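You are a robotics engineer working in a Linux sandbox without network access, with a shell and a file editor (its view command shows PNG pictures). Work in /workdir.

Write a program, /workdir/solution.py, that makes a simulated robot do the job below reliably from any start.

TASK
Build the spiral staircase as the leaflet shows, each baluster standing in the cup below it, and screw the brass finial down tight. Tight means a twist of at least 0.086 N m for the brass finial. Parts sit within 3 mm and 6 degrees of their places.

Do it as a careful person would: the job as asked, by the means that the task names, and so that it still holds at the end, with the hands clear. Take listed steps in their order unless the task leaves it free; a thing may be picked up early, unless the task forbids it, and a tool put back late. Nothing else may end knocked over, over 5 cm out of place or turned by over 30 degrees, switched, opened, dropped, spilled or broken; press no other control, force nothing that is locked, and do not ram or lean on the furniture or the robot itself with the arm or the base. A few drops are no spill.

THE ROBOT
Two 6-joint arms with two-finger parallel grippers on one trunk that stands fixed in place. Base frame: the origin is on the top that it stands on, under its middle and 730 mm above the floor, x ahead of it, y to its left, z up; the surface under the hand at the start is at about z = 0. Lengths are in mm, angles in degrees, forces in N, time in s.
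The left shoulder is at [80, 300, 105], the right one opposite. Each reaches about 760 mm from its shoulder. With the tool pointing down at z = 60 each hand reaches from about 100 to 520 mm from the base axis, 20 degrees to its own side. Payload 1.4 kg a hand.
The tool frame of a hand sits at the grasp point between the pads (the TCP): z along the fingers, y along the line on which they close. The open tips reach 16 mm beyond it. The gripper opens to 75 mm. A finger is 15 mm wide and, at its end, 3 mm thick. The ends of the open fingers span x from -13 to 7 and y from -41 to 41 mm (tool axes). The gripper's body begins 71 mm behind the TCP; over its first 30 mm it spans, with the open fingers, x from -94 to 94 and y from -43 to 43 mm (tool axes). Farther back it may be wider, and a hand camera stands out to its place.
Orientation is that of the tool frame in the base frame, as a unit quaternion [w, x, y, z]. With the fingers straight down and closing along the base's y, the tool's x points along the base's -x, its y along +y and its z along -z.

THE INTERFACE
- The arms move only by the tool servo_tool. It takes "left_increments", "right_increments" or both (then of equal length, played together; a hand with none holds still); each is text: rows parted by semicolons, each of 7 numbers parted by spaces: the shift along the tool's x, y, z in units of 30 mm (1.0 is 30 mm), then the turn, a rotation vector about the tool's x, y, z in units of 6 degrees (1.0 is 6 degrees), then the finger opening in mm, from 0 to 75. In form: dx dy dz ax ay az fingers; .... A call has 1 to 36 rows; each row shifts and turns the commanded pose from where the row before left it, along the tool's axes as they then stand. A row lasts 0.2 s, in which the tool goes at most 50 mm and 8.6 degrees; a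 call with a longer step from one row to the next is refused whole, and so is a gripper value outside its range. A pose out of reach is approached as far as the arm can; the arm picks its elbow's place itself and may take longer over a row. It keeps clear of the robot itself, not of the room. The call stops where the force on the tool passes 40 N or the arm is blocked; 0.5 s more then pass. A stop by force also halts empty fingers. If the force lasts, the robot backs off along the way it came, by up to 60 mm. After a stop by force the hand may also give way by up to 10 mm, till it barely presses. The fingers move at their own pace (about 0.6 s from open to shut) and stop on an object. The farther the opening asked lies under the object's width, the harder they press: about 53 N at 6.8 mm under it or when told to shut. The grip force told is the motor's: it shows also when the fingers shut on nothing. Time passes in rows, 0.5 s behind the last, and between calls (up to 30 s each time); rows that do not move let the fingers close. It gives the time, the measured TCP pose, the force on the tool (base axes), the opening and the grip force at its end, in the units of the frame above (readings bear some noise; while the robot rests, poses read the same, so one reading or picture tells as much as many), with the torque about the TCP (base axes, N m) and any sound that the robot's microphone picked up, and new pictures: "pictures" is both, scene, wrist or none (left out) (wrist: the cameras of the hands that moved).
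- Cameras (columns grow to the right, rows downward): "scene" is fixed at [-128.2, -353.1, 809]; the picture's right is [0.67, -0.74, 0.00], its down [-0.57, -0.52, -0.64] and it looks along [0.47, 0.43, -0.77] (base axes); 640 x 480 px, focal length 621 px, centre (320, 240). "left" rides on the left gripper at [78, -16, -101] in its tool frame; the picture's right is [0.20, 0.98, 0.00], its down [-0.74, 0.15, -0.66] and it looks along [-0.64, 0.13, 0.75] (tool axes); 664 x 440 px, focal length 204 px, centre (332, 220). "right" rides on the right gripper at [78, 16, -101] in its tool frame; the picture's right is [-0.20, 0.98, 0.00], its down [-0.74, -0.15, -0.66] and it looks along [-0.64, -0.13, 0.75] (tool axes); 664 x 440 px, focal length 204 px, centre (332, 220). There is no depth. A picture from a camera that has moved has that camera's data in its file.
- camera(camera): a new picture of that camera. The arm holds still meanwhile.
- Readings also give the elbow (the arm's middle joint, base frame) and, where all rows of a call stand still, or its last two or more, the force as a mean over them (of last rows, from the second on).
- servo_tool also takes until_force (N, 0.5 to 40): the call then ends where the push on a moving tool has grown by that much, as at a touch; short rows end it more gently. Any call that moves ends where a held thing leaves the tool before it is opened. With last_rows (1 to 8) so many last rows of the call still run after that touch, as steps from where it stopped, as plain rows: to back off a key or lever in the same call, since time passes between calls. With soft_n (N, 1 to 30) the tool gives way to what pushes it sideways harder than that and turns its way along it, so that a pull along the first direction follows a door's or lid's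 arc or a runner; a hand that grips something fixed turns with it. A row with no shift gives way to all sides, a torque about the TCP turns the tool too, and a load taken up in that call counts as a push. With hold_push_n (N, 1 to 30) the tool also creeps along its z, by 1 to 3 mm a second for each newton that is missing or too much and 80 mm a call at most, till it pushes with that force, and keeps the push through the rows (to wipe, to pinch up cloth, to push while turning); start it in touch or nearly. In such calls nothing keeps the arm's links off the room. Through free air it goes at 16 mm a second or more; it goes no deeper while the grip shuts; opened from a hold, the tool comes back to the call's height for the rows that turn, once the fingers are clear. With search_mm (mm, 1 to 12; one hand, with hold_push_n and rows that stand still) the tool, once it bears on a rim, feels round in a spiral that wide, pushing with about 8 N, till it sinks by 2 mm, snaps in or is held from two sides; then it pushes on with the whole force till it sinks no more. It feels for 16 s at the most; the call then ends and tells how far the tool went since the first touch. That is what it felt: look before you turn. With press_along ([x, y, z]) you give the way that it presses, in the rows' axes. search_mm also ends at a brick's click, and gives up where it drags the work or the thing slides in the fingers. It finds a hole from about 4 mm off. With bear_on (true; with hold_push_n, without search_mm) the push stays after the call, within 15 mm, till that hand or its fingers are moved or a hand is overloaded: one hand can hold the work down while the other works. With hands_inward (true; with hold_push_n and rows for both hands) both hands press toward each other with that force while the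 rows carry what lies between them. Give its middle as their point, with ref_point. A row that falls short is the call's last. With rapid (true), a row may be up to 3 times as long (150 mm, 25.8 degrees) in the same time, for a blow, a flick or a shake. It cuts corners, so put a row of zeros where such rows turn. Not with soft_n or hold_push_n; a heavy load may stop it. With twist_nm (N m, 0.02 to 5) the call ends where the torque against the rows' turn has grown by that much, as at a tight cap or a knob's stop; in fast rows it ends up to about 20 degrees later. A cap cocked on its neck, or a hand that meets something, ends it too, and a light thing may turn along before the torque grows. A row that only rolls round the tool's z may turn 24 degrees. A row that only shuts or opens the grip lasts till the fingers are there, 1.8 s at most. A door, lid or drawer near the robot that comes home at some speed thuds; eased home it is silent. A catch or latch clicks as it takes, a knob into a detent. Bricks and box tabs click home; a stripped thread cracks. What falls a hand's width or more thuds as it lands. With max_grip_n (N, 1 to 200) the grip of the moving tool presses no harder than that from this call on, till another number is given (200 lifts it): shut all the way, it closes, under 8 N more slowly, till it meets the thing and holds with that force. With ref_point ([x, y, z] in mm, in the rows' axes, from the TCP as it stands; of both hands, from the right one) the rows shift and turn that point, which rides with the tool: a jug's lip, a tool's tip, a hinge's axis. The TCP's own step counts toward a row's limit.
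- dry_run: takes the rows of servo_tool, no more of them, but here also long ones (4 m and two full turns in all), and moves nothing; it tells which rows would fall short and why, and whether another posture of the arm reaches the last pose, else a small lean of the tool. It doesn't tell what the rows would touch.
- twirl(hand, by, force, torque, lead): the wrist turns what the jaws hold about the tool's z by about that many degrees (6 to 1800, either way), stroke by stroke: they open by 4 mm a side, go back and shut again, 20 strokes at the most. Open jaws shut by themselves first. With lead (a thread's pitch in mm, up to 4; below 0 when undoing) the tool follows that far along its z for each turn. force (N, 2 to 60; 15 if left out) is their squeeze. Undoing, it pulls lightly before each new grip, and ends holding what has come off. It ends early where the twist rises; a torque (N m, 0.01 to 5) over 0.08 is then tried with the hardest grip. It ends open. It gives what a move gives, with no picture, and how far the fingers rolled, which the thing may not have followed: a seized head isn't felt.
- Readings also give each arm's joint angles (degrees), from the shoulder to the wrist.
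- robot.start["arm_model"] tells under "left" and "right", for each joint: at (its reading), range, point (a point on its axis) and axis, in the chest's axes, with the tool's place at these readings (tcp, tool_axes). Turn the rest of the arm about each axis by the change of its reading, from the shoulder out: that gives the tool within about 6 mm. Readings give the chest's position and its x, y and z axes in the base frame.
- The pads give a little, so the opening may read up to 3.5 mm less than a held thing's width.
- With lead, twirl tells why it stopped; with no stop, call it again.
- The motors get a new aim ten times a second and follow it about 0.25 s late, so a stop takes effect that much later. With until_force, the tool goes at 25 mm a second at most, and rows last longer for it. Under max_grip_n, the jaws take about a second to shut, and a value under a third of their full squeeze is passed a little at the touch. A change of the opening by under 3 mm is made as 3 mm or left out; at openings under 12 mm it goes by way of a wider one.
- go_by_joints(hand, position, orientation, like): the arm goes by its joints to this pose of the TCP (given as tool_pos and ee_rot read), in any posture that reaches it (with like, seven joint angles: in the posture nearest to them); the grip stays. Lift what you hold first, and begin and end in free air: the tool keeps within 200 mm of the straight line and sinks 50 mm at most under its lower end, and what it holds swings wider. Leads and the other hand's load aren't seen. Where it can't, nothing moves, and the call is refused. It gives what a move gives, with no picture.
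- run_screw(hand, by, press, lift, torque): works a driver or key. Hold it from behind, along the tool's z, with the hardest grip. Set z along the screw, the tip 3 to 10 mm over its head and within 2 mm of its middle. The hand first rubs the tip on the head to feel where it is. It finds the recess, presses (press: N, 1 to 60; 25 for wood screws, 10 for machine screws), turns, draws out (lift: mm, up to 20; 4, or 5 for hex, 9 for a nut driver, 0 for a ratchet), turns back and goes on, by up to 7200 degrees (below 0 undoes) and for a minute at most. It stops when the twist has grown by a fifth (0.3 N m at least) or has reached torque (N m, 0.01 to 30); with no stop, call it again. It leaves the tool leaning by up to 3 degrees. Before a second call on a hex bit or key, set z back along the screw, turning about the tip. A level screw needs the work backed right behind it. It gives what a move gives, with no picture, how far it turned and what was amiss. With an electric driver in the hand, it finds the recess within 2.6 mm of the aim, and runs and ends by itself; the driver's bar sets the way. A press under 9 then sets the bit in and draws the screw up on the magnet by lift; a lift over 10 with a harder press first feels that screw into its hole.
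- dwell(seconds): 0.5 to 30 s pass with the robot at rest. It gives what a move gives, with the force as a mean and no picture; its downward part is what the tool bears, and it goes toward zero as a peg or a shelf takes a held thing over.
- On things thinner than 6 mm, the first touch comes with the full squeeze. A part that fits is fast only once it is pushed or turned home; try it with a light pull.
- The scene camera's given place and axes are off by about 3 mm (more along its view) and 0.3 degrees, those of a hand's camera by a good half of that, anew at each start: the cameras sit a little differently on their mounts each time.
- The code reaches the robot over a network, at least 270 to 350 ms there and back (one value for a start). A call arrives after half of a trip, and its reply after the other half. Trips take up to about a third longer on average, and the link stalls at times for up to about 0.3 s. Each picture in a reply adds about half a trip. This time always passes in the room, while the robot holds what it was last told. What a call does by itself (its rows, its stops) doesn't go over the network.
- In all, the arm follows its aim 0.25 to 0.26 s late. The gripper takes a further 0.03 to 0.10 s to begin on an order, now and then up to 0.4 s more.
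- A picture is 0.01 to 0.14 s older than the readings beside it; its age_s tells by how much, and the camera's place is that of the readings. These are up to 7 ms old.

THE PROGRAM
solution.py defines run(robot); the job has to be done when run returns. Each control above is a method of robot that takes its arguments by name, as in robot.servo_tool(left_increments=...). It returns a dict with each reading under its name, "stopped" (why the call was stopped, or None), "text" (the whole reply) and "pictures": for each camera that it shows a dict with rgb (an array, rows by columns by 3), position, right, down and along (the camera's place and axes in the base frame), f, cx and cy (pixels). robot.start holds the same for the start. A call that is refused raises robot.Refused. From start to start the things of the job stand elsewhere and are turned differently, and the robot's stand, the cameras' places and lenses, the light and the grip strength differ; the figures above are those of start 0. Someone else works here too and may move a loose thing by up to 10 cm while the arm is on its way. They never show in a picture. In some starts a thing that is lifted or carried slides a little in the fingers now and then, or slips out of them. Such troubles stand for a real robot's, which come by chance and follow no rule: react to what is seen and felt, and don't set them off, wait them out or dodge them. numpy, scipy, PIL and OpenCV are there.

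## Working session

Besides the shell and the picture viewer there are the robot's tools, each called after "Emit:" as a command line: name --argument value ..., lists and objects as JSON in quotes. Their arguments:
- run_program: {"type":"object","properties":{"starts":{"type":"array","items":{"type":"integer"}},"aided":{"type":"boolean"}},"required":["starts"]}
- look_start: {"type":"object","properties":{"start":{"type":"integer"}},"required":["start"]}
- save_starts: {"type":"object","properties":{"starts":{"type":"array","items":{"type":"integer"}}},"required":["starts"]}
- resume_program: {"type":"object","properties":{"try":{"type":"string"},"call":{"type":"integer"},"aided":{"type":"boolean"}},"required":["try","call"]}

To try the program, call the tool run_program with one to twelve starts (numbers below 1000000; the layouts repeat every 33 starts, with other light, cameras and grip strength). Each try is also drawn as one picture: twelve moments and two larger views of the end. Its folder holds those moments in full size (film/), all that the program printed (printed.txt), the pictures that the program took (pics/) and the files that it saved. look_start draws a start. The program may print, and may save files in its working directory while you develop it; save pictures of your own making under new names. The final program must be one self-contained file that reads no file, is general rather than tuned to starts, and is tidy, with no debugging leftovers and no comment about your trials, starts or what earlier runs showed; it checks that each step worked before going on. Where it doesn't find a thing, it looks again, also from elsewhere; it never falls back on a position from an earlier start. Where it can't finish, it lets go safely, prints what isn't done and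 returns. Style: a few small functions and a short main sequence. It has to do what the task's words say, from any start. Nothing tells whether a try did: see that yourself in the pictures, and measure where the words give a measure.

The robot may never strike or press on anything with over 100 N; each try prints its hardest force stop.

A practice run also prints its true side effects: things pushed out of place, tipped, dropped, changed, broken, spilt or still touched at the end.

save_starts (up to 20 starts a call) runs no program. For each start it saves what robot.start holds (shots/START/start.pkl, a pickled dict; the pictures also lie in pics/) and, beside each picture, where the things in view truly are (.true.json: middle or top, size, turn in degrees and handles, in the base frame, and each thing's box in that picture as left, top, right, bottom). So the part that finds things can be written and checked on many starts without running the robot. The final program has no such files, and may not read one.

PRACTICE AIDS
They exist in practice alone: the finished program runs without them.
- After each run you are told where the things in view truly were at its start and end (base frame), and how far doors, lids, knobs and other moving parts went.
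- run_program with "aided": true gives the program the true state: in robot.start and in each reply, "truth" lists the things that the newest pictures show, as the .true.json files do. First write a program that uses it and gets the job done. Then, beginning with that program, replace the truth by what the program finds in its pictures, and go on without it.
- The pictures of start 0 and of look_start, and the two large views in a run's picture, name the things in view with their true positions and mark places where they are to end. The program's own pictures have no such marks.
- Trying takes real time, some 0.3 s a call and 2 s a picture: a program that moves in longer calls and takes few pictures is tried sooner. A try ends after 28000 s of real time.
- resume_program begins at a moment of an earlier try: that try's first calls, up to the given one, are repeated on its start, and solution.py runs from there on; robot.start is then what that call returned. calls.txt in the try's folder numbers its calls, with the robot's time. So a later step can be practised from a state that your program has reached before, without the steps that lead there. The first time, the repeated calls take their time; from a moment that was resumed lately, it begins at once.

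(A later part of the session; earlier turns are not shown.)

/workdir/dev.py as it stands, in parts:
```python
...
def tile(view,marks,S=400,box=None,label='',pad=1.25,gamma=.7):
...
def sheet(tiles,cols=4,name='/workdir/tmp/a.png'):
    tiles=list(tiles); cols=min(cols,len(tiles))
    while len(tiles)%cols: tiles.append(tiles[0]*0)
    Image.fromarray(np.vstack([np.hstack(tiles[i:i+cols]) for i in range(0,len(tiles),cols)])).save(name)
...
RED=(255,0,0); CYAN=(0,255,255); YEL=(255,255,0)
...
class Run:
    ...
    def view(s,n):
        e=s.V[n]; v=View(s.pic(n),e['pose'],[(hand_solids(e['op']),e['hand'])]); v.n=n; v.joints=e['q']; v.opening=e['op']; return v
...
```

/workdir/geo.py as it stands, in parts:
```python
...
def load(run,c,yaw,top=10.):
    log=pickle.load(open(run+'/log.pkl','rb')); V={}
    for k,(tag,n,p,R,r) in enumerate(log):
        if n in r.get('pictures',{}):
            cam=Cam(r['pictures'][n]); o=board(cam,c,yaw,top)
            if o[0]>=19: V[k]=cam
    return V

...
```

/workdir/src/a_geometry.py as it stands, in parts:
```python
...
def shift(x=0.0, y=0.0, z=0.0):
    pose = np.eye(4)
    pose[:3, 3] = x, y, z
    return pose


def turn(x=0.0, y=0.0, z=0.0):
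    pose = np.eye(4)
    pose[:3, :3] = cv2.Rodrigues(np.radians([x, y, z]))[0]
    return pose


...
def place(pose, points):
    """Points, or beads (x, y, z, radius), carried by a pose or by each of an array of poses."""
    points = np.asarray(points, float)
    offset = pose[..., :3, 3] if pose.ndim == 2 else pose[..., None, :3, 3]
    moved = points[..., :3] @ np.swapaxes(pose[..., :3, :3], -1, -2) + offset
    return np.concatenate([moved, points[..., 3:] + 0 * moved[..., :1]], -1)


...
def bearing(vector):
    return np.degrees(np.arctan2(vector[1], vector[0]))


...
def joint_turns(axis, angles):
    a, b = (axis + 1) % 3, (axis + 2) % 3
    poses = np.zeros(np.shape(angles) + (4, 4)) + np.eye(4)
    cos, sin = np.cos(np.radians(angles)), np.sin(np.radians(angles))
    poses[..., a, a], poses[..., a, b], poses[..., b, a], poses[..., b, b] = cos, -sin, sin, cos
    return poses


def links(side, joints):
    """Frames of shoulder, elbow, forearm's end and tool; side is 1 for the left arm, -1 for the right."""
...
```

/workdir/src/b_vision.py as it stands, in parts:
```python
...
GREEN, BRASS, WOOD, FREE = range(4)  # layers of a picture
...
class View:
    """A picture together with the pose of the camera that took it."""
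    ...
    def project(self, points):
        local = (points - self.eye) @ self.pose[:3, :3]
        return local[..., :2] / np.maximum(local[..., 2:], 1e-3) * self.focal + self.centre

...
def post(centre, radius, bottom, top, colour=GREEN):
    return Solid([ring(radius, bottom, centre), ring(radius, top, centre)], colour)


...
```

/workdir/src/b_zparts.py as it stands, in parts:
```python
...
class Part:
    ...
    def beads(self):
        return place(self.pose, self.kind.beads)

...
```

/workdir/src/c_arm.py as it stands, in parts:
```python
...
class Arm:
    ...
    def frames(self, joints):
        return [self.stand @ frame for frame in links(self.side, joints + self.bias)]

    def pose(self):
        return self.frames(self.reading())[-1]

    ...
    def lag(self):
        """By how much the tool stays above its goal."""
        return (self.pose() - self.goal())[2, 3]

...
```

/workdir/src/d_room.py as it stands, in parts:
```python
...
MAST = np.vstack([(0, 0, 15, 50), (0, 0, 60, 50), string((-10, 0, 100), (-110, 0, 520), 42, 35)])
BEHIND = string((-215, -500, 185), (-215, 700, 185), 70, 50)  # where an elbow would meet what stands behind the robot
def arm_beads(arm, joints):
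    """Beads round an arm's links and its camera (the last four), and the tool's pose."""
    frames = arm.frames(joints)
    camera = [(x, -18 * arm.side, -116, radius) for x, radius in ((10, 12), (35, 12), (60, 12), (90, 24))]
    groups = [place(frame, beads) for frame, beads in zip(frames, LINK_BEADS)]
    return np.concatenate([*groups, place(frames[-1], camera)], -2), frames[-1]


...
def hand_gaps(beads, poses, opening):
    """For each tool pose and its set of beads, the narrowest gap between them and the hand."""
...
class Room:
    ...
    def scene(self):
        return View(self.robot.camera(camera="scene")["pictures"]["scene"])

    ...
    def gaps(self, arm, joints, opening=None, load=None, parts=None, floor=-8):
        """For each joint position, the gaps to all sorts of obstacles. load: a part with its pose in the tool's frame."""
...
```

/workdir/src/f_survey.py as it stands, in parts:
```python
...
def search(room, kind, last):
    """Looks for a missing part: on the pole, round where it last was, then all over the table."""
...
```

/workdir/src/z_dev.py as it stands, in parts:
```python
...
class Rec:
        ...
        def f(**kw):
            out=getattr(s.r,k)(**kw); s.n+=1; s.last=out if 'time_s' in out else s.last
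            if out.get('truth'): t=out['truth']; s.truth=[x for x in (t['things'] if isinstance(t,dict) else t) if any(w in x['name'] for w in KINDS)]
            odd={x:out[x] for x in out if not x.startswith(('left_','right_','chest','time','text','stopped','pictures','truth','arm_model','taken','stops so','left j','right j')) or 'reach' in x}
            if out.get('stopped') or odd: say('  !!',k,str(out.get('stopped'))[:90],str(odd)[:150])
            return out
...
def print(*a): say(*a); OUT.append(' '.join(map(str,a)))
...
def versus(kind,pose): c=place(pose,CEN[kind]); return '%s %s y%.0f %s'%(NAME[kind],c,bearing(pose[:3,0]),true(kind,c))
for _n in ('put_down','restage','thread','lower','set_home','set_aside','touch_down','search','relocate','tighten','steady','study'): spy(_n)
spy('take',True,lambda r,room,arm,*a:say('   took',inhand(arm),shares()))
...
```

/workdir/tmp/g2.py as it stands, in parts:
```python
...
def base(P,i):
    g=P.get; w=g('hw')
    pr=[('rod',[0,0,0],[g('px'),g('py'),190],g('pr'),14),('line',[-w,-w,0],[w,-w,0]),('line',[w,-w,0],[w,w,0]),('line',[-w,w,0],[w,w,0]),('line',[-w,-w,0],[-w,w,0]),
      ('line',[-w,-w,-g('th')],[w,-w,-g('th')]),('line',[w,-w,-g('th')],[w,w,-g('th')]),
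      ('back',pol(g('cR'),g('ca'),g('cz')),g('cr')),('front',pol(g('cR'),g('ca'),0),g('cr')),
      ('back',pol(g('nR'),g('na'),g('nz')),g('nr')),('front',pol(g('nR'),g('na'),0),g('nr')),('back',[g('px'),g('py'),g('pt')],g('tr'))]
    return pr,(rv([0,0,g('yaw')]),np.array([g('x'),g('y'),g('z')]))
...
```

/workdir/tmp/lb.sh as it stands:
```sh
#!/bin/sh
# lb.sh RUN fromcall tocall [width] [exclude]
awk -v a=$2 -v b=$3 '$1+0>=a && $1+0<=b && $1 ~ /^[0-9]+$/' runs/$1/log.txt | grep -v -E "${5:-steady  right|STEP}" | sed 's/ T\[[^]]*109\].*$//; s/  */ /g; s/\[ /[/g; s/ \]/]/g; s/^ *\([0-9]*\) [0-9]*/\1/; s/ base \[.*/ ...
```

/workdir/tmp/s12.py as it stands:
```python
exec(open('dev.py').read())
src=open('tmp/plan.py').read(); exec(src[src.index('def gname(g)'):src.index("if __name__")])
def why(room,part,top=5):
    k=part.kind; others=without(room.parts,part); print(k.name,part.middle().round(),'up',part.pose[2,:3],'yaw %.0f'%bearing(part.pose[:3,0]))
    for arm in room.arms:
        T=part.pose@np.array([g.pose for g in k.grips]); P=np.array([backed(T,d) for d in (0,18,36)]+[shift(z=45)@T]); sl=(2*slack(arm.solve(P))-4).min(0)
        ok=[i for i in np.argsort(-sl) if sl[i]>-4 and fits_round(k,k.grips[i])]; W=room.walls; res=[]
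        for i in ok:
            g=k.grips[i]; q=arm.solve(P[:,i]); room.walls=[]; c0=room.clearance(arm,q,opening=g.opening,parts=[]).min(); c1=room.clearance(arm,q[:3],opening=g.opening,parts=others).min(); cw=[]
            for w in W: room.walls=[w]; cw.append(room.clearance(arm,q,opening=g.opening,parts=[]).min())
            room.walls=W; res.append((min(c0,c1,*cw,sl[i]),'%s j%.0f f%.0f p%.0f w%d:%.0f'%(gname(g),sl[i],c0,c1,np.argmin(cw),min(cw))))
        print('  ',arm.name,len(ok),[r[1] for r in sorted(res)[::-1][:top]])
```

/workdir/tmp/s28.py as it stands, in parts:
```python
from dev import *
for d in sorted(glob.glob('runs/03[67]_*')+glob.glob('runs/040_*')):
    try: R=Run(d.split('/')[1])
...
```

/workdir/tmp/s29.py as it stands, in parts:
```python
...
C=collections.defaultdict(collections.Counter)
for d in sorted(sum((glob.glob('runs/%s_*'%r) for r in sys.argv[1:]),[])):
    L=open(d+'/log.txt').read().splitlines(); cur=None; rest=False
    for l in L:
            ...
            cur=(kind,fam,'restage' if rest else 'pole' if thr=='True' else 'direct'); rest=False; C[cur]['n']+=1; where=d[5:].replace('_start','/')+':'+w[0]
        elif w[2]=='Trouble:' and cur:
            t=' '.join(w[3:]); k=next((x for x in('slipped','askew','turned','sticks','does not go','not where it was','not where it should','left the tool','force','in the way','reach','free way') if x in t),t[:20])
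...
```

```bash
cd /workdir && export OMP_NUM_THREADS=1 && cat > tmp/s31.py <<'E'
from dev import *
import re
kind=sys.argv[1]
for d in sorted(sum((glob.glob('runs/%s_*'%r) for r in sys.argv[2:]),[])):
    try: R=Run(d.split('/')[1])
    except Exception: continue
    L=open(d+'/log.txt').read().splitlines(); on=False; out=[]
    for l in L:
        w=l.split()
        if len(w)<3: continue
        if w[2]=='take': on=kind in l
        if on and w[2]=='sight':
            p=np.array(re.search(r'sight \[(.*?)\]',l).group(1).split(),float); lag=np.array(re.search(r'lag\[(.*?)\]',l).group(1).split(),float)
            e=R.V[(int(w[0]),'left')]; T={t['name'].split()[-1]:t for t in e['truth']}
            tr='?'
            if kind in T and 'base' in T: dd=np.array(T[kind]['centre'])-T['base']['centre']; tr='%.0f/%d/%d'%(norm(dd[:2]),T[kind]['centre'][2],T[kind]['tilt'])
            out.append('%.1f,%.0f,l%.0f:%s'%(norm(p[:2]),p[2],lag[2],tr))
        if on and w[2] in('accept','Trouble:','lower'): out.append(w[2][0].upper()+w[3][0])
    print(d[5:].replace('_start','/'),*out)
E
python tmp/s31.py finial 037 040 | cut -c1-420
```

```text
037/11
037/12 2.6,24,l-2:4/245/1 5.9,14,l7:6/235/0 1.7,24,l-1:2/247/2 1.6,17,l1:2/240/2 0.6,16,l-1:1/239/2 0.7,6,l1:0/229/0 AT
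037/13 Tt 1.7,21,l-2:2/245/11 7.3,12,l4:7/236/10 1.6,23,l1:2/246/11 1.1,18,l-0:1/241/11 1.0,17,l0:1/241/11 1.8,11,l8:1/235/10 1.1,22,l1:1/245/11 1.5,17,l-0:1/240/11 3.5,11,l6:2/234/10 2.4,21,l0:2/245/11 2.8,15,l-1:3/239/11 1.7,18,l0:2/241/11 2.4,12,l8:2/236/10 2.5,19,l-0:4/242/11 3.5,18,l1:3/242/11 3.5,8,l4:3/232/10 AT
037/15 1.2,24,l-1:3/247/2 9.5,7,l5:11/231/3 2.7,27,l0:2/243/2 2.9,16,l-0:2/234/2 1.6,16,l-0:1/234/2 0.9,10,l6:0/229/0 0.5,13,l-6:1/236/2 2.2,19,l1:2/237/2 1.2,16,l11:1/234/4 2.8,19,l-2:3/236/1 2.6,19,l0:1/235/2 1.2,15,l-0:1/232/2 1.4,10,l8:0/229/0 3.0,25,l9:4/246/5 4.4,18,l1:3/239/3 1.3,20,l1:0/239/3 1.8,16,l10:2/234/2 3.7,19,l-1:3/238/3 1.6,14,l-0:4/235/2 2.9,16,l-0:7/238/2 5.4,14,l9:9/235/2 3.6,21,l0:7/241/2 2.2,18
037/16 1.0,22,l-1:2/245/4 5.9,12,l5:6/235/3 1.3,23,l-0:3/245/4 0.7,17,l1:1/240/3 1.3,10,l6:0/234/3 0.0,19,l-2:2/241/3 3.6,15,l0:1/239/4 1.4,18,l-1:0/241/4 2.1,7,l2:0/229/0 AT
037/17 0.9,20,l-2:1/244/4 5.9,11,l8:7/235/2 2.1,23,l1:2/246/3 0.5,17,l0:2/240/3 1.3,12,l8:1/234/2 0.9,21,l0:1/243/3 3.0,16,l0:1/239/3 1.7,18,l0:2/241/3 2.8,6,l2:0/229/0 AT Tt Tt
037/19 1.6,22,l-0:3/246/7 7.1,11,l4:7/235/6 1.8,24,l1:3/248/7 0.5,18,l1:2/242/7 0.4,6,l2:1/230/6 AT
037/20 Tt 1.3,25,l1:1/248/1 5.6,11,l5:6/235/1 1.6,25,l-0:1/247/1 0.2,15,l-1:0/238/2 0.7,5,l1:0/229/0 AT
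037/21 Tt Tt 1.9,22,l-2:1/246/3 7.4,12,l6:8/236/3 2.1,24,l0:1/248/2 1.1,14,l-1:1/239/3 0.3,18,l-0:2/241/2 0.4,10,l6:2/234/3 1.1,21,l0:2/244/2 3.1,15,l-1:2/239/2 2.4,18,l0:1/241/2 1.9,6,l2:0/229/0 AF Tt Tt Ts Ts Tt Ta Ta Ta Ta
037/5
037/6
037/8
040/0 1.6,24,l0:2/247/33 5.3,13,l6:4/237/32 0.4,25,l0:2/248/33 0.8,17,l0:2/240/34 1.7,14,l9:4/237/31 0.7,19,l0:2/243/33 2.7,17,l0:4/241/33 5.6,10,l6:7/235/32 2.8,20,l-1:4/243/33 2.3,15,l-0:0/239/33 1.7,13,l9:0/237/32 1.6,19,l-1:0/242/34 3.9,18,l1:6/241/33 6.8,7,l1:9/230/33 3.7,19,l-0:6/243/34 3.1,18,l0:2/242/33 3.2,17,l0:1/240/33 4.9,8,l4:3/233/33 Tt Tt Ta Ta Ta Ta Tt Tt Ta Tt Ta
040/1
040/11 Tt Ts Ts Tt Tt Tt Tt 2.6,24,l0:2/247/2 6.8,11,l5:6/235/1 4.1,24,l0:4/246/1 1.3,14,l-1:1/238/1 1.8,18,l-1:2/240/2 2.1,6,l3:0/229/0 AT
040/14 1.7,25,l2:2/248/3 5.1,12,l5:5/235/3 0.8,21,l-2:1/244/4 0.6,17,l0:2/240/4 0.4,12,l8:2/235/3 1.3,20,l-1:3/243/4 2.4,15,l-0:1/239/4 0.9,17,l-1:1/240/4 3.6,4,l2:0/229/0 AT
040/2 0.9,22,l-1:1/247/1 5.7,11,l8:7/235/2 1.4,24,l1:0/246/0 0.2,20,l3:2/243/1 1.7,8,l4:0/231/1 AT
040/21 1.5,21,l-1:2/246/3 6.0,11,l4:7/235/3 3.0,23,l1:2/246/3 0.2,18,l1:1/241/3 0.9,11,l7:1/235/3 1.5,19,l-1:2/243/3 3.5,15,l-0:1/239/3 1.1,18,l-0:1/242/3 2.4,6,l2:0/229/0 AT
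040/4 1.0,22,l-1:2/246/3 4.7,10,l8:5/235/1 0.9,24,l0:1/246/2 0.8,17,l0:2/239/2 1.7,11,l7:1/234/2 0.1,21,l1:1/244/3 1.9,18,l0:1/240/3 2.5,5,l2:0/229/0 AT
040/5 1.1,23,l0:0/246/3 4.5,11,l8:4/235/2 0.4,23,l-0:2/245/3 1.6,16,l-0:2/239/3 0.9,18,l-0:3/240/3 1.7,12,l8:2/235/2 1.3,21,l1:3/243/3 1.7,17,l-0:1/240/3 3.4,5,l2:0/229/0 AT
040/6
040/7 3.1,22,l0:4/246/3 6.1,10,l4:5/235/3 4.4,22,l-0:5/244/3 0.9,16,l-0:3/238/3 2.0,13,l9:2/235/3 1.3,20,l0:4/242/3 3.5,15,l-0:1/237/3 1.8,18,l-1:3/239/3 3.0,12,l7:1/234/3 1.7,20,l0:2/242/3 2.6,16,l-0:6/238/3 1.6,13,l9:5/235/3 2.0,20,l-0:6/242/3 4.2,16,l-0:0/238/3 3.4,7,l2:0/229/0 AT
040/8
040/9 2.0,21,l0:1/246/1 4.7,10,l6:4/235/1 1.4,20,l-1:2/243/1 0.4,17,l0:3/240/1 0.5,12,l8:3/235/1 0.5,20,l0:3/243/1 4.1,15,l-0:0/239/1 0.6,18,l-0:2/241/1 2.6,9,l4:0/231/1 AT
```

```bash
cd /workdir && export OMP_NUM_THREADS=1 && cat tmp/s21.py | head -30; python - <<'E'
from dev import *
R=Run('040_start11')
room=R.room(650)
for e in R.L:
    if e['tag']=='rest' and (650<=e['n']<=676 or 714<=e['n']<=722):
        a=room.left; b,p=arm_beads(a,e['q'][None])
        g=room.gaps(a,e['q'])[0]
        print(e['n'],e['aim'].round(),(e['q']-e['aim']).round(1),e['lag'].round(),p[0,:3,3].round(),g[:4].round())
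E
```

```text
exec(open('tmp/s12.py').read())
def state(run,n,side='left'):
    r=Run(run); room=r.room(n); a=getattr(room,side); g=room.gaps(a,a.aim,load=a.load,floor=20)[0]; print(run,room.n,'q',a.aim.round(),'tool',a.goal()[:3,3].round(),'gaps things,self,floor,floor2,walls',g.round()); 
    b,p=arm_beads(a,a.aim); print('   elbow',a.frames(a.aim)[1][:3,3].round(),'wrist',a.frames(a.aim)[2][:3,3].round(),'mast',bead_gaps(b[None,2:],room.mast).round(),hand_gaps(room.mast,p[None],30).round()); return r,room,a
if __name__=='__main__':
  for run,n in [('037_start17',774),('037_start17',779),('037_start17',784),('037_start11',449),('037_start13',870),('037_start6',507),('037_start6',512),('037_start6',517),('037_start6',522),('037_start16',410)]: r,room,a=state(run,n)
654 [ 26.  -2. 124.  56. 101. -84.] [ 0.5 -0.9 -0.6 -0.7 -0.  -0.1] [ 5. -5.  6.] [328. 255.  69.] [  8.  32.  59. 107.]
656 [ 28.  -2. 129.  50. 101. -85.] [-0.2 -3.2 -2.  -3.3  0.   0.1] [ 24. -12.  23.] [340. 242.  60.] [  5.  32.  48. 107.]
657 [ 26.  -2. 124.  56. 101. -84.] [ 0.7 -0.8 -0.5 -1.3  0.1  0. ] [ 7. -7.  6.] [330. 254.  68.] [  7.  32.  58. 107.]
662 [ 17.  -7. 114.  69.  86. -97.] [0.1 0.1 0.2 0.1 0.1 0.1] [-2.  0. -1.] [315. 260. 106.] [ 21.  32.  96. 107.]
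664 [ 17.  -5. 123.  59.  86. -95.] [ 0.   0.2  0.  -0.   0.   0. ] [-0.  0. -1.] [317. 258.  62.] [ 17.  32.  53. 107.]
666 [ 18.  -3. 127.  53.  86. -95.] [-0.2 -1.  -0.5 -1.2  0.   0.1] [ 9. -2.  7.] [326. 255.  44.] [  2.  32.  34. 107.]
667 [ 18.  -3. 127.  53.  86. -95.] [-0.2 -0.8 -0.5 -1.3  0.   0.4] [ 9. -2.  6.] [326. 255.  43.] [  2.  32.  33. 107.]
668 [ 18.  -3. 127.  53.  86. -95.] [-0.2 -0.7 -0.6 -1.1 -0.1 -0.1] [ 9. -2.  6.] [326. 255.  43.] [  2.  32.  33. 107.]
670 [  17.   -5.  131.   52.   85. -117.] [ 0.5 -0.3 -1.6 -1.2  1.2  0.1] [15. -3. 10.] [330. 251.  37.] [ -5.  32.  27. 107.]
671 [ 18.  -3. 127.  53.  86. -95.] [-0.4  0.1  0.3  0.6  0.  -0.1] [-4.  3. -2.] [313. 260.  35.] [ -2.  32.  26. 107.]
717 [  1.   3. 105.  74.  86.  52.] [-0.   0.2 -0.1  0.   0.1  0.2] [ 0.  0. -1.] [309. 253. 112.] [ 40.  32. 104. 107.]
719 [  3.   7. 111.  64.  86.  50.] [-0.1  0.1  0.1  0.1  0.1 -0. ] [-1.  1. -1.] [319. 245.  68.] [ 29.  32.  60. 107.]
721 [  3.   9. 115.  58.  86.  50.] [-0.   0.1  0.1  0.1  0.1 -0. ] [-1.  0. -1.] [318. 244.  42.] [  5.  32.  33. 107.]
```

```bash
cd /workdir && export OMP_NUM_THREADS=1 && python - <<'E'
from dev import *
R=Run('040_start11')
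room=R.room(650); a=room.left
print(room.base[:3,3],bearing(room.base[:3,0]))
for e in R.L:
    if e['tag']=='rest' and e['n'] in(654,656,657,666,670):
        b,p=arm_beads(a,e['q'][None]); b=b[0]
        out=[]
        for nm,th in [('mast',place(a.stand,MAST)),('behind',place(a.stand,BEHIND)),*[(x.kind.name+str(i),x.beads()) for i,x in enumerate(room.parts)]]:
            d=norm(b[:,None,:3]-th[:,:3],axis=2)-b[:,3:]-th[:,3]; i,j=np.unravel_index(d.argmin(),d.shape); h=hand_gaps(th,p,50)[0]
            if min(d.min(),h)<35: out.append('%s bead%d %.0f at %s hand %.0f'%(nm,i,d.min(),th[j,:3].round(),h))
        print(e['n'],[f[0,:3,3].round().tolist() for f in a.frames(e['q'][None])],out)
print([t for t in R.V[(655,'left')]['truth']])
E
ls runs/040_start11/film | head -20; ls runs/040_start11/pics | wc -l
```

```text
[400.57 125.54  14.  ] -67.9691216645639
654 [[82.0, 294.0, 102.0], [67.0, 300.0, 366.0], [284.0, 192.0, 297.0], [328.0, 255.0, 69.0]] ['newel post1 bead12 89 at [340. 121.  79.] hand 23', 'landing9 bead12 21 at [349. 160. 184.] hand 2', 'finial11 bead12 121 at [320. 249.  21.] hand 20']
656 [[82.0, 294.0, 102.0], [59.0, 304.0, 365.0], [271.0, 192.0, 286.0], [340.0, 242.0, 60.0]] ['newel post1 bead12 78 at [340. 121.  79.] hand 23', 'landing9 bead12 19 at [349. 159. 170.] hand -1', 'finial11 bead12 114 at [320. 249.  21.] hand 8']
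657 [[82.0, 294.0, 102.0], [67.0, 300.0, 366.0], [284.0, 191.0, 296.0], [330.0, 254.0, 68.0]] ['newel post1 bead12 87 at [340. 121.  79.] hand 23', 'landing9 bead12 20 at [349. 160. 184.] hand 1', 'finial11 bead12 121 at [320. 249.  21.] hand 19']
666 [[84.0, 297.0, 102.0], [62.0, 302.0, 365.0], [290.0, 232.0, 286.0], [326.0, 255.0, 44.0]] ['landing9 bead14 26 at [350. 160. 205.] hand 9', 'finial11 bead12 102 at [320. 249.  21.] hand 10']
670 [[84.0, 297.0, 102.0], [59.0, 303.0, 365.0], [285.0, 234.0, 278.0], [330.0, 251.0, 37.0]] ['finial11 bead12 94 at [320. 249.  21.] hand 0']
[{'name': 'tiled stair base', 'centre': [398.0, 123.0, 109.0], 'size': [156.0, 156.0, 218.0], 'yaw': -69.0, 'tilt': 0, 'foot_top_z': [0.0, 218.0]}, {'name': 'stair tread', 'centre': [427.0, 114.0, 118.0], 'size': [77.0, 65.0, 73.0], 'yaw': -28.0, 'tilt': 1, 'foot_top_z': [81.0, 155.0]}, {'name': 'stair tread', 'centre': [391.0, 93.0, 67.0], 'size': [77.0, 65.0, 73.0], 'yaw': -115.0, 'tilt': 0, 'foot_top_z': [31.0, 104.0]}, {'name': 'stair tread', 'centre': [378.0, 100.0, 50.0], 'size': [77.0, 65.0, 73.0], 'yaw': -145.0, 'tilt': 0, 'foot_top_z': [14.0, 87.0]}, {'name': 'stair tread', 'centre': [406.0, 94.0, 84.0], 'size': [77.0, 65.0, 73.0], 'yaw': -86.0, 'tilt': 0, 'foot_top_z': [47.0, 121.0]}, {'name': 'stair tread', 'centre': [421.0, 144.0, 152.0], 'size': [77.0, 65.0, 73.0], 'yaw': 31.0, 'tilt': 1, 'foot_top_z': [115.0, 189.0]}, {'name': 'stair tread', 'centre': [420.0, 101.0, 101.0], 'size': [77.0, 65.0, 73.0], 'yaw': -57.0, 'tilt': 1, 'foot_top_z': [64.0, 138.0]}, {'name': 'stair tread', 'centre': [428.0, 130.0, 135.0], 'size': [77.0, 65.0, 73.0], 'yaw': 1.0, 'tilt': 1, 'foot_top_z': [98.0, 172.0]}, {'name': 'stair landing', 'centre': [394.0, 160.0, 168.0], 'size': [77.0, 94.0, 73.0], 'yaw':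 60.0, 'tilt': 3, 'foot_top_z': [128.0, 207.0]}, {'name': 'pole sleeve', 'centre': [398.0, 123.0, 178.0], 'size': [13.0, 13.0, 56.0], 'yaw': -103.0, 'tilt': 0, 'foot_top_z': [150.0, 206.0]}, {'name': 'newel post', 'centre': [337.0, 119.0, 48.0], 'size': [9.0, 9.0, 68.0], 'yaw': -95.0, 'tilt': 0, 'foot_top_z': [14.0, 82.0]}, {'name': 'brass finial', 'centre': [313.0, 260.0, 14.0], 'size': [18.0, 18.0, 34.0], 'yaw': 35.0, 'tilt': 95, 'foot_top_z': [0.0, 28.0]}]
00_0s.png
01_44s.png
02_140s.png
03_250s.png
04_397s.png
05_622s.png
06_954s.png
07_1184s.png
08_1459s.png
09_1801s.png
10_2472s.png
11_2855s.png
414
```

```bash
cd /workdir && python -c "
from PIL import Image
import glob
a=Image.open('runs/040_start11/film/09_1801s.png'); print(a.size)
b=Image.open(sorted(glob.glob('runs/040_start11/pics/*scene.png'))[0]).convert('RGB'); o=Image.new('RGB',(1280,480)); o.paste(a.resize((640,480)),(0,0)); o.paste(b,(640,0)); o.save('tmp/a.png')"; grep -E "^ *(65[0-9]|66[0-9]) " runs/040_start11/calls.txt | tr '\n' ';'
```

```text
(640, 400)
650 1782.3 s dwell;651 1783.6 s servo_tool;652 1785.1 s go_by_joints;653 1793.1 s servo_tool;654 1796.1 s servo_tool;655 1796.4 s camera;656 1800.6 s servo_tool;657 1804.7 s servo_tool;658 1806.0 s dwell;659 1807.2 s dwell;660 1808.5 s servo_tool;661 1809.7 s go_by_joints;662 1816.7 s servo_tool;663 1817.0 s camera;664 1821.6 s servo_tool;665 1821.9 s camera;666 1826.2 s servo_tool;667 1829.6 s servo_tool;668 1833.0 s servo_tool;669 1833.3 s camera;
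```

View /workdir/tmp/a.png

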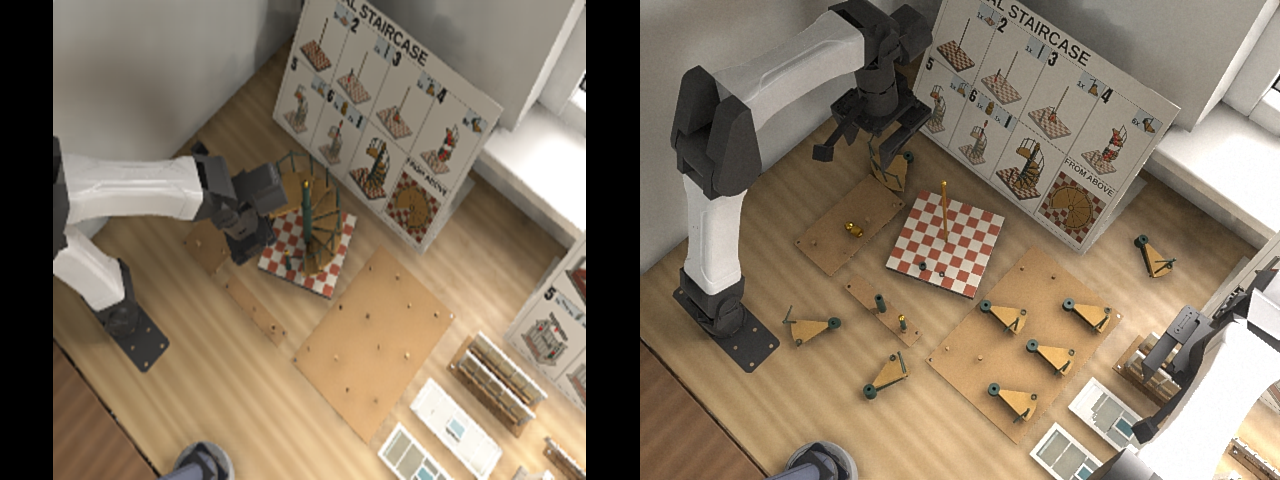

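```bash
cd /workdir && grep -c leant runs/040_start*/log.txt; grep leant runs/040_start*/log.txt | grep -v start11 | cut -c1-140; cat > tmp/s32.py <<'E'
from dev import *
R=Run('040_start11'); room=R.room(650); a=room.left
f=sorted(glob.glob(R.dir+'/pics/*scene.json'))[0]; p=json.load(open(f)); im=Image.open(R.dir+'/film/09_1801s.png').convert('RGB')
out=[]
for n in (655,669):
    v=R.view((n,'left')); out.append(v.rgb[::-1,::-1])
big=np.array(im.crop((140,90,400,300)).resize((545,440),Image.LANCZOS))
Image.fromarray(np.vstack([np.hstack(out),np.hstack([big,np.zeros((440,1328-545,3),'uint8')])])).save('tmp/a.png')
E
python tmp/s32.py
```

```text
runs/040_start0/log.txt:1
runs/040_start1/log.txt:0
runs/040_start11/log.txt:14
runs/040_start14/log.txt:0
runs/040_start2/log.txt:0
runs/040_start21/log.txt:0
runs/040_start4/log.txt:2
runs/040_start5/log.txt:0
runs/040_start6/log.txt:0
runs/040_start7/log.txt:0
runs/040_start8/log.txt:0
runs/040_start9/log.txt:0
runs/040_start0/log.txt: 887  2473   !! servo_tool stopped in row 16 (left hand): the arm was blocked; the commanded pose is now the measure
runs/040_start4/log.txt: 112   331   !! servo_tool None {'the left forearm leant on something, up to 16 N': ''}
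runs/040_start4/log.txt: 114   336   !! servo_tool None {'the left forearm leant on something, up to 13 N': ''}
```

View /workdir/tmp/a.png

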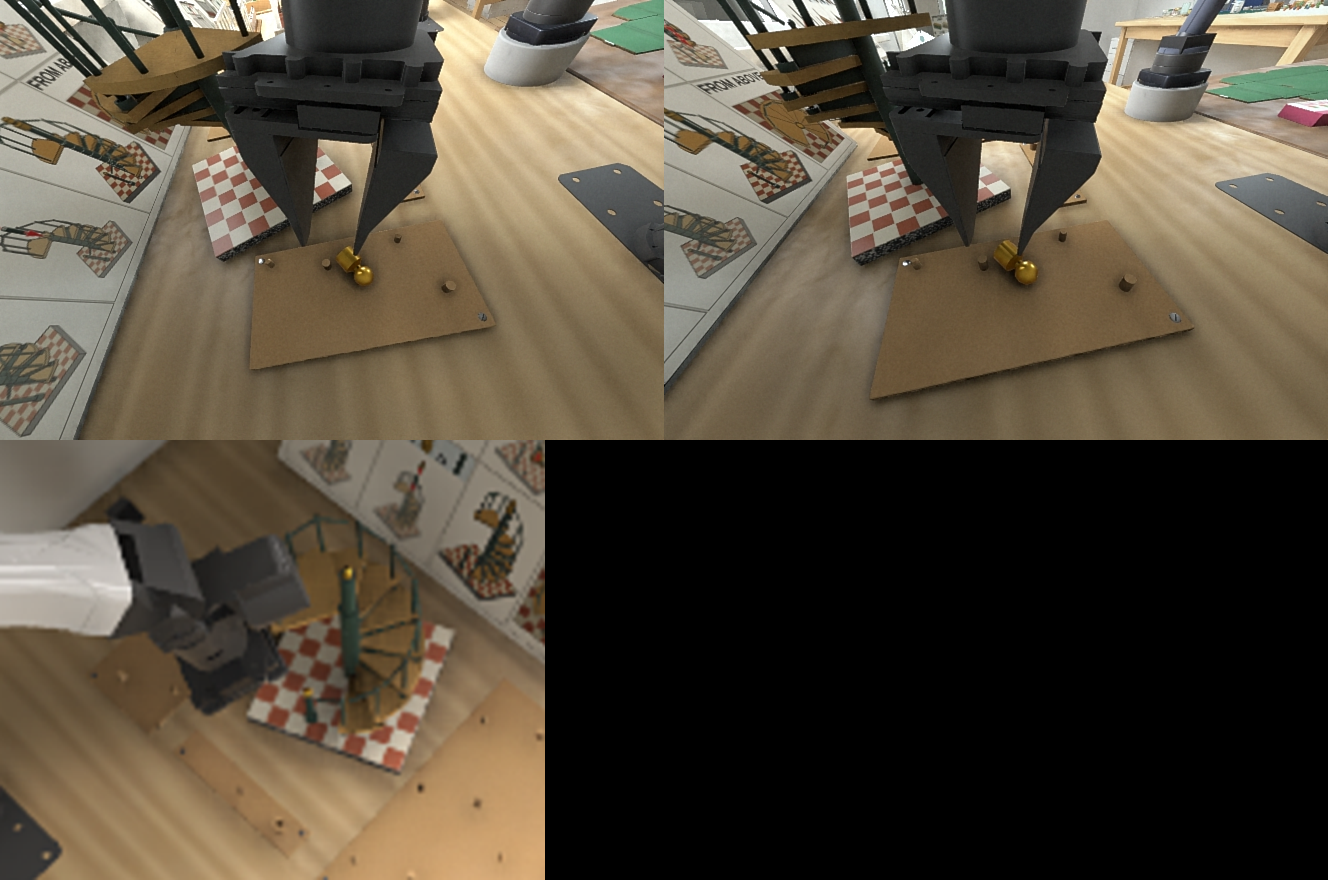

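```bash
cd /workdir && sed -n 95,154p src/a_geometry.py; sh tmp/lb.sh 040_start4 100 125 170; sh tmp/lb.sh 040_start0 880 892 220
```

```text
def tool(position, heading, lean):
    """Tool pose whose fingers lean from straight down toward the heading, the camera trailing."""
    return shift(*position) @ turn(z=heading) @ turn(y=-lean) @ DOWN


def backed(poses, distance):
    """Tool poses drawn back and up."""
    poses = np.array(poses)
    poses[..., :3, 3] += distance * unit([0, 0, 1] - poses[..., :3, 2])
    return poses


def joint_turns(axis, angles):
    a, b = (axis + 1) % 3, (axis + 2) % 3
    poses = np.zeros(np.shape(angles) + (4, 4)) + np.eye(4)
    cos, sin = np.cos(np.radians(angles)), np.sin(np.radians(angles))
    poses[..., a, a], poses[..., a, b], poses[..., b, a], poses[..., b, b] = cos, -sin, sin, cos
    return poses


def links(side, joints):
    """Frames of shoulder, elbow, forearm's end and tool; side is 1 for the left arm, -1 for the right."""
    q = np.moveaxis(np.asarray(joints, float), -1, 0)
    shoulder = shift(60, 300 * side, 105) @ joint_turns(2, -side * q[0]) @ shift(x=20)
    elbow = shoulder @ joint_turns(1, q[1]) @ shift(z=264)
    forearm = elbow @ joint_turns(1, q[2] - 90) @ shift(245, 0, 60)
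    wrist = forearm @ joint_turns(1, q[3] - 90) @ shift(z=-74) @ joint_turns(0, side * (q[4] - 90))
    return shoulder, elbow, forearm, wrist @ joint_turns(2, side * q[5]) @ DOWN @ shift(*WRIST_TO_TCP)


def forward(side, joints):
    return links(side, joints)[-1]


def inverse(side, poses):
    """Joint angles for tool poses; beyond their limits where a pose is out of reach."""
    poses = np.asarray(poses)
    wrist = poses[..., :3, 3] - poses[..., :3, :3] @ WRIST_TO_TCP - [60, 300 * side, 105]
    azimuth = np.degrees(np.arctan2(wrist[..., 1], wrist[..., 0]))
    local = joint_turns(2, -azimuth) @ poses @ DOWN
    pitch = np.arctan2(local[..., 0, 2], local[..., 2, 2])
    swing = np.arcsin(np.clip(-local[..., 1, 2], -1, 1))
    roll = np.arctan2(local[..., 1, 0], local[..., 1, 1])
    x = np.hypot(wrist[..., 0], wrist[..., 1]) - 20 + 74 * np.sin(pitch)
    z = wrist[..., 2] + 74 * np.cos(pitch)
    forearm = np.hypot(245, 60)
    cos = (x * x + z * z - 264 ** 2 - forearm ** 2) / (2 * 264 * forearm)
    bend = np.arccos(np.clip(cos, -1, 1)) - np.arccosh(np.maximum(cos, 1))
    q2 = np.degrees(np.arctan2(x, z) - np.arctan2(forearm * np.sin(bend), 264 + forearm * cos))
    q3 = np.degrees(bend + np.arctan2(60, 245))
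    return np.stack([-side * azimuth, q2, q3, np.degrees(pitch) + 180 - q2 - q3,
                     90 + side * np.degrees(swing), side * np.degrees(roll)], -1)


def slack(joints):
    """Degrees left to the nearest joint limit."""
    return np.minimum(joints - LOWEST, HIGHEST - joints).min(-1)


101 refit True newel [244 176 37] y2 T[242 170 39] y-90 t0 lag[-0 0 -1] Ln0.82
106 took hand[-0 0 0][0 0 0] w6 Ln1.00
106 thread 160.0
109 touch_down 160.0
110 sight [0 -0 21] a160 hand[-0 0 0][-0 0 0] w6 lag[-1 0 -1] Ln1.00 Lb1.00
112 !! servo_tool None {'the left forearm leant on something, up to 16 N': ''}
113 sight [-2 30 12] a159 hand[-0 0 0][0 0 0] w6 lag[10 -3 16] Ln1.00 Lb0.98
114 !! servo_tool None {'the left forearm leant on something, up to 13 N': ''}
116 sight [1 -0 22] a159 hand[7 2 -7][-0 0 0] w6 lag[0 -0 -0] Ln1.00 Lb0.97
120 sight [-0 -0 14] a160 hand[7 2 -7][-0 0 0] w6 lag[-0 0 -0] Ln0.95 Lb0.97
122 Trouble: the newel post has turned in the fingers.
122 steady left
125 thread 40.0
887 !! servo_tool stopped in row 16 (left hand): the arm was blocked; the commanded pose is now the measured {'the left forearm leant on something, up to 26 N': ''}
```

```bash
cd /workdir && grep -n WRIST_TO_TCP src/a_geometry.py | head -2; cat > tmp/s33.py <<'E'
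from dev import *
out=[]
for s in (11,2,4,7,13,20):
    st=pickle.load(open(f'shots/{s}/start.pkl','rb')); v=View(st['pictures']['scene'])
    for nm,side in (('left',1),('right',-1)):
        q=np.delete(st[nm+'_joint angles'],2); F=links(side,q); W=F[2]@joint_turns(1,q[3]-90)@shift(z=-74)
        S=[post((0,0,0),34,30,95,GREEN)]; P=W@turn(y=90)
        c=v.project(place(P,S[0].corners)); m=c.mean(0)
        if not(30<m[0]<610 and 10<m[1]<450): continue
        b=place(F[3],[(-105,0,-168)]); ring_=b+48*np.array([np.cos(a)*v.pose[:3,0]+np.sin(a)*v.pose[:3,1] for a in np.arange(0,6.3,.2)])
        out.append(tile(v,[(c,RED),(ring_,CYAN),(W[None,:3,3],YEL)],320,box=(m[0]-100,m[1]-90,200),label=(s,nm),gamma=.5))
sheet(out[:8])
E
python tmp/s33.py
```

```text
93:WRIST_TO_TCP = np.array([44, 0, 166.3])
123:    return shoulder, elbow, forearm, wrist @ joint_turns(2, side * q[5]) @ DOWN @ shift(*WRIST_TO_TCP)
```

View /workdir/tmp/a.png

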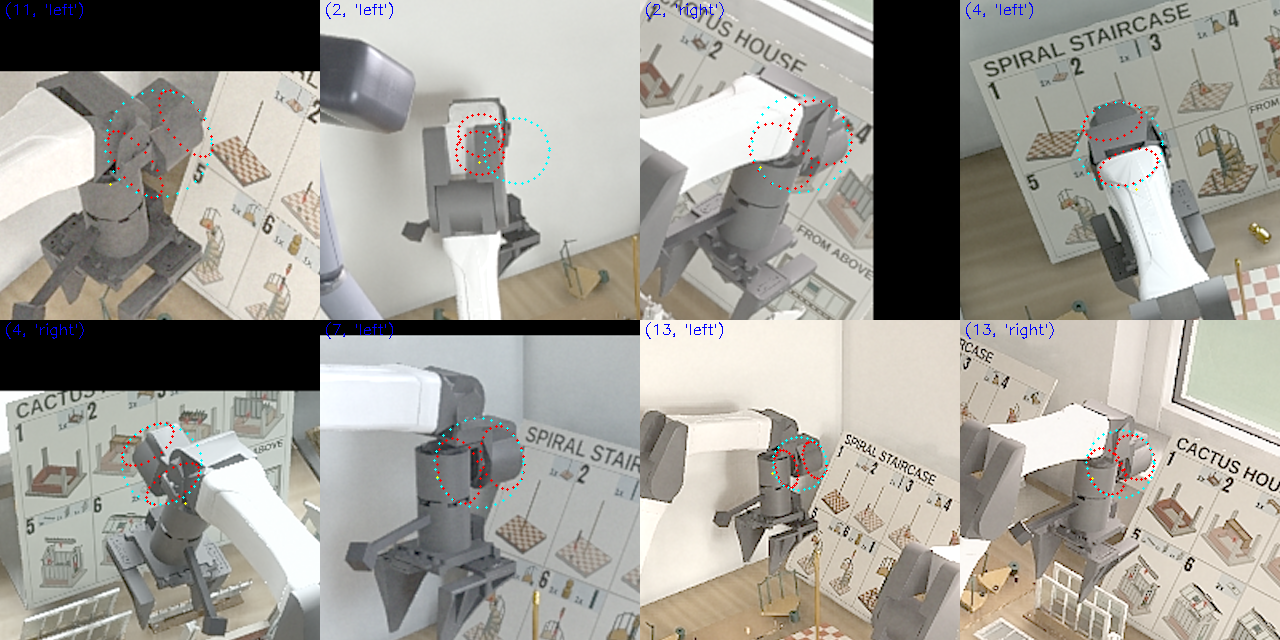

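```bash
cd /workdir && export OMP_NUM_THREADS=1 && cat > tmp/s34.py <<'E'
from dev import *
import re,collections
lags=collections.defaultdict(list); first=collections.defaultdict(list); acc=[]
for d in sorted(glob.glob('runs/037_*')+glob.glob('runs/040_*')):
    R=Run(d.split('/')[1]); L=open(d+'/log.txt').read().splitlines(); rests=[e for e in R.L if e['tag']=='rest']
    for i,l in enumerate(L):
        w=l.split()
        if len(w)>3 and w[2]=='take':
            kind=w[4].split('@')[0]; ref=[]
            for m in L[i+1:]:
                x=m.split()
                if x[2]=='refit': ref.append(x)
                if x[2] in('took','Trouble:'): break
            ok=x[2]=='took'
            if ref:
                n=int(ref[0][0]); sh=max(e['share'] for e in R.T if e['n'][0]==n); first[kind,ok].append(sh)
                n=int(ref[-1][0]); E=[e for e in rests if n<e['n']<=int(x[0]) and not e['load']]; E=[e for e in E if (e['aim']==E[0]['aim']).all()]
                if E and len(ref)>1: lags[kind,ok].append(E[-1]['lag'][2])
        if len(w)>3 and w[2]=='set_home': ang=float(w[3])
        if len(w)>3 and w[2]=='accept' and w[3]=='False' and (ang==0 or not re.search('tread|landing',l)): print(d[5:],re.sub(' +',' ',l)[:130])
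for k in sorted(lags): print('lag',k,len(lags[k]),np.sort(lags[k])[-8:].round(1))
for k in sorted(first): print('share',k,len(first[k]),np.sort(first[k])[:14].round(2))
E
python tmp/s34.py | cut -c1-170
```

```text
037_start11  291 790 accept False [0.1 0. 0.6] [-1.5 -1.2 2.8] tread [424.7 108.7 104. ] y-50 T[422 106 103] y-50 t2 Lt0.91 Lt0.93
037_start11  313 848 accept False [-0.1 -0. -0.3] [0.5 1.6 6.7] tread [425.3 108.3 102.2] y-46 T[424 106 101] y-46 t2 Lt0.84 Lt0.82
037_start11  334 903 accept False [ 0.5 -0. -0.1] [-0. -2.7 1.8] tread [422.6 107.5 104.6] y-51 T[425 108 101] y-41 t2 Lt0.69 Lt0.79
037_start12  518 1443 accept False [ 0.2 -0.1 0.1] [-1.6 -1.4 5.5] tread [403.1 89.1 119. ] y-123 T[398 94 120] y-124 t2 Lt0.76 Lt0.90
037_start13  358 963 accept False [0.1 0. 0.3] [-1.6 -1.4 4.2] tread [387.2 75.4 86.4] y-102 T[380 74 86] y-102 t2 Lt0.85 Lt0.84
037_start13  380 1021 accept False [0. 0. 0.6] [-0.8 -1.4 4.1] tread [386.6 75.5 86.7] y-103 T[380 74 86] y-102 t2 Lt0.86 Lt0.83
037_start15  305 858 accept False [0.1 0.2 0.4] [-0.6 -1.2 4.5] tread [414.6 98.7 86.2] y-102 T[413 94 86] y-103 t2 Lt0.76 Lt0.86
037_start16  630 1675 accept False [ 0.2 0. -1. ] [0. 1.5 4.7] tread [415. 140. 150.8] y27 T[416 140 152] y24 t2 Lt0.79 Lt0.89
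037_start17  296 797 accept False [-0.1 0. 0.5] [-2.9 -1.1 3.4] tread [381.5 140.7 102.7] y-69 T[383 140 103] y-69 t2 Lt0.83 Lt0.86
037_start17  319 859 accept False [-0. 0.1 -0.2] [ 0.4 -1.7 -4.7] tread [374.5 137. 103.3] y-77 T[379 138 103] y-77 t2 Lt0.77 Lt0.84
037_start21  284 790 accept False [ 0.1 -0.1 0.3] [-0.9 -1.4 3.3] tread [380.2 94. 85.8] y-114 T[388 93 86] y-113 t2 Lt0.93 Lt0.89
037_start21  837 2365 accept False [ 2.4 -5.5 5.6] [ -5.1 -10. -75.6] finial [388.2 125.6 228.7] y18 T[393 122 229] y-142 t0 Lf0.83 Ls0.88
037_start6  343 955 accept False [-0. 0.1 0.6] [-2.8 -0.9 3.4] tread [404.1 119.5 102.6] y-68 T[383 112 103] y-70 t2 Lt0.84 Lt0.94
037_start6  363 1010 accept False [-0.2 -0. 0.1] [-1.4 1.8 5.8] tread [403.3 117.3 100.4] y-66 T[384 111 101] y-68 t2 Lt0.91 Lt0.89
040_start21  314 867 accept False [-0.1 0. 0.5] [-1.5 -1.2 3.2] tread [396.9 95.8 103.1] y-84 T[403 94 103] y-84 t2 Lt0.88 Lt0.90
040_start21  336 926 accept False [-0.3 0. -0.2] [0.2 2. 6.9] tread [396.6 95. 101.1] y-81 T[404 93 101] y-81 t2 Lt0.93 Lt0.90
040_start21  358 985 accept False [ 0. -0.1 0.6] [-2. -1.2 2.7] tread [397.2 95.8 103.9] y-84 T[403 94 103] y-84 t2 Lt0.83 Lt0.89
040_start21  381 1048 accept False [-0.1 -0.1 -0.4] [-0.1 1.8 6.9] tread [396.8 95. 100.7] y-81 T[403 93 101] y-82 t2 Lt0.90 Lt0.90
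040_start4  309 891 accept False [ 0.1 -0.1 -1.9] [0.6 1.5 4. ] tread [352.8 185.3 82.9] y-109 T[350 185 84] y-110 t2 Lt0.76 Lt0.80
040_start4  437 1264 accept False [-0.1 -0. 0.4] [-0.6 -1.3 2.6] tread [381.1 200.9 119.1] y-50 T[379 200 120] y-48 t2 Lt0.68 Lt0.94
040_start8  352 994 accept False [0.3 0.1 1.5] [0.1 2.2 8.9] tread [422.4 118.1 118. ] y-36 T[429 116 118] y-28 t2 Lt0.64 Lt0.54
lag ('finial', False) 8 [-1.  -0.1  0.1  0.5  0.9  1.3  8.1 10.1]
lag ('finial', True) 26 [3.3 3.5 3.5 3.7 3.8 5.  7.8 8.9]
lag ('landing', True) 33 [0.3 0.3 0.4 0.6 0.7 0.7 0.9 1.4]
lag ('newel', False) 2 [2.  4.6]
lag ('newel', True) 31 [1.1 1.3 3.5 4.2 4.3 4.4 4.7 5.2]
lag ('sleeve', True) 19 [-0.2 -0.2 -0.1  0.   0.1  0.5  0.6  1.1]
lag ('tread', False) 14 [ 0.4  1.   2.2  8.7 10.  11.5 14.5 19.6]
lag ('tread', True) 270 [1.6 1.7 1.7 1.8 2.  2.  3.  3.8]
share ('finial', False) 17 [0.   0.1  0.12 0.23 0.27 0.29 0.38 0.39 0.48 0.51 0.52 0.54 0.67 0.68]
share ('finial', True) 26 [0.54 0.57 0.57 0.61 0.62 0.64 0.65 0.72 0.72 0.73 0.74 0.74 0.75 0.76]
share ('landing', True) 33 [0.81 0.82 0.83 0.85 0.85 0.86 0.86 0.87 0.89 0.9  0.92 0.92 0.92 0.92]
share ('newel', False) 3 [0.   0.58 0.6 ]
share ('newel', True) 31 [0.53 0.6  0.6  0.62 0.64 0.65 0.66 0.73 0.73 0.76 0.79 0.79 0.82 0.82]
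share ('sleeve', False) 1 [0.36]
share ('sleeve', True) 19 [0.62 0.82 0.82 0.84 0.85 0.86 0.86 0.86 0.86 0.88 0.88 0.88 0.89 0.91]
share ('tread', False) 17 [0.32 0.41 0.49 0.49 0.6  0.62 0.63 0.67 0.76 0.78 0.79 0.83 0.84 0.85]
share ('tread', True) 270 [0.67 0.71 0.71 0.71 0.72 0.72 0.72 0.72 0.72 0.73 0.74 0.74 0.74 0.74]
```

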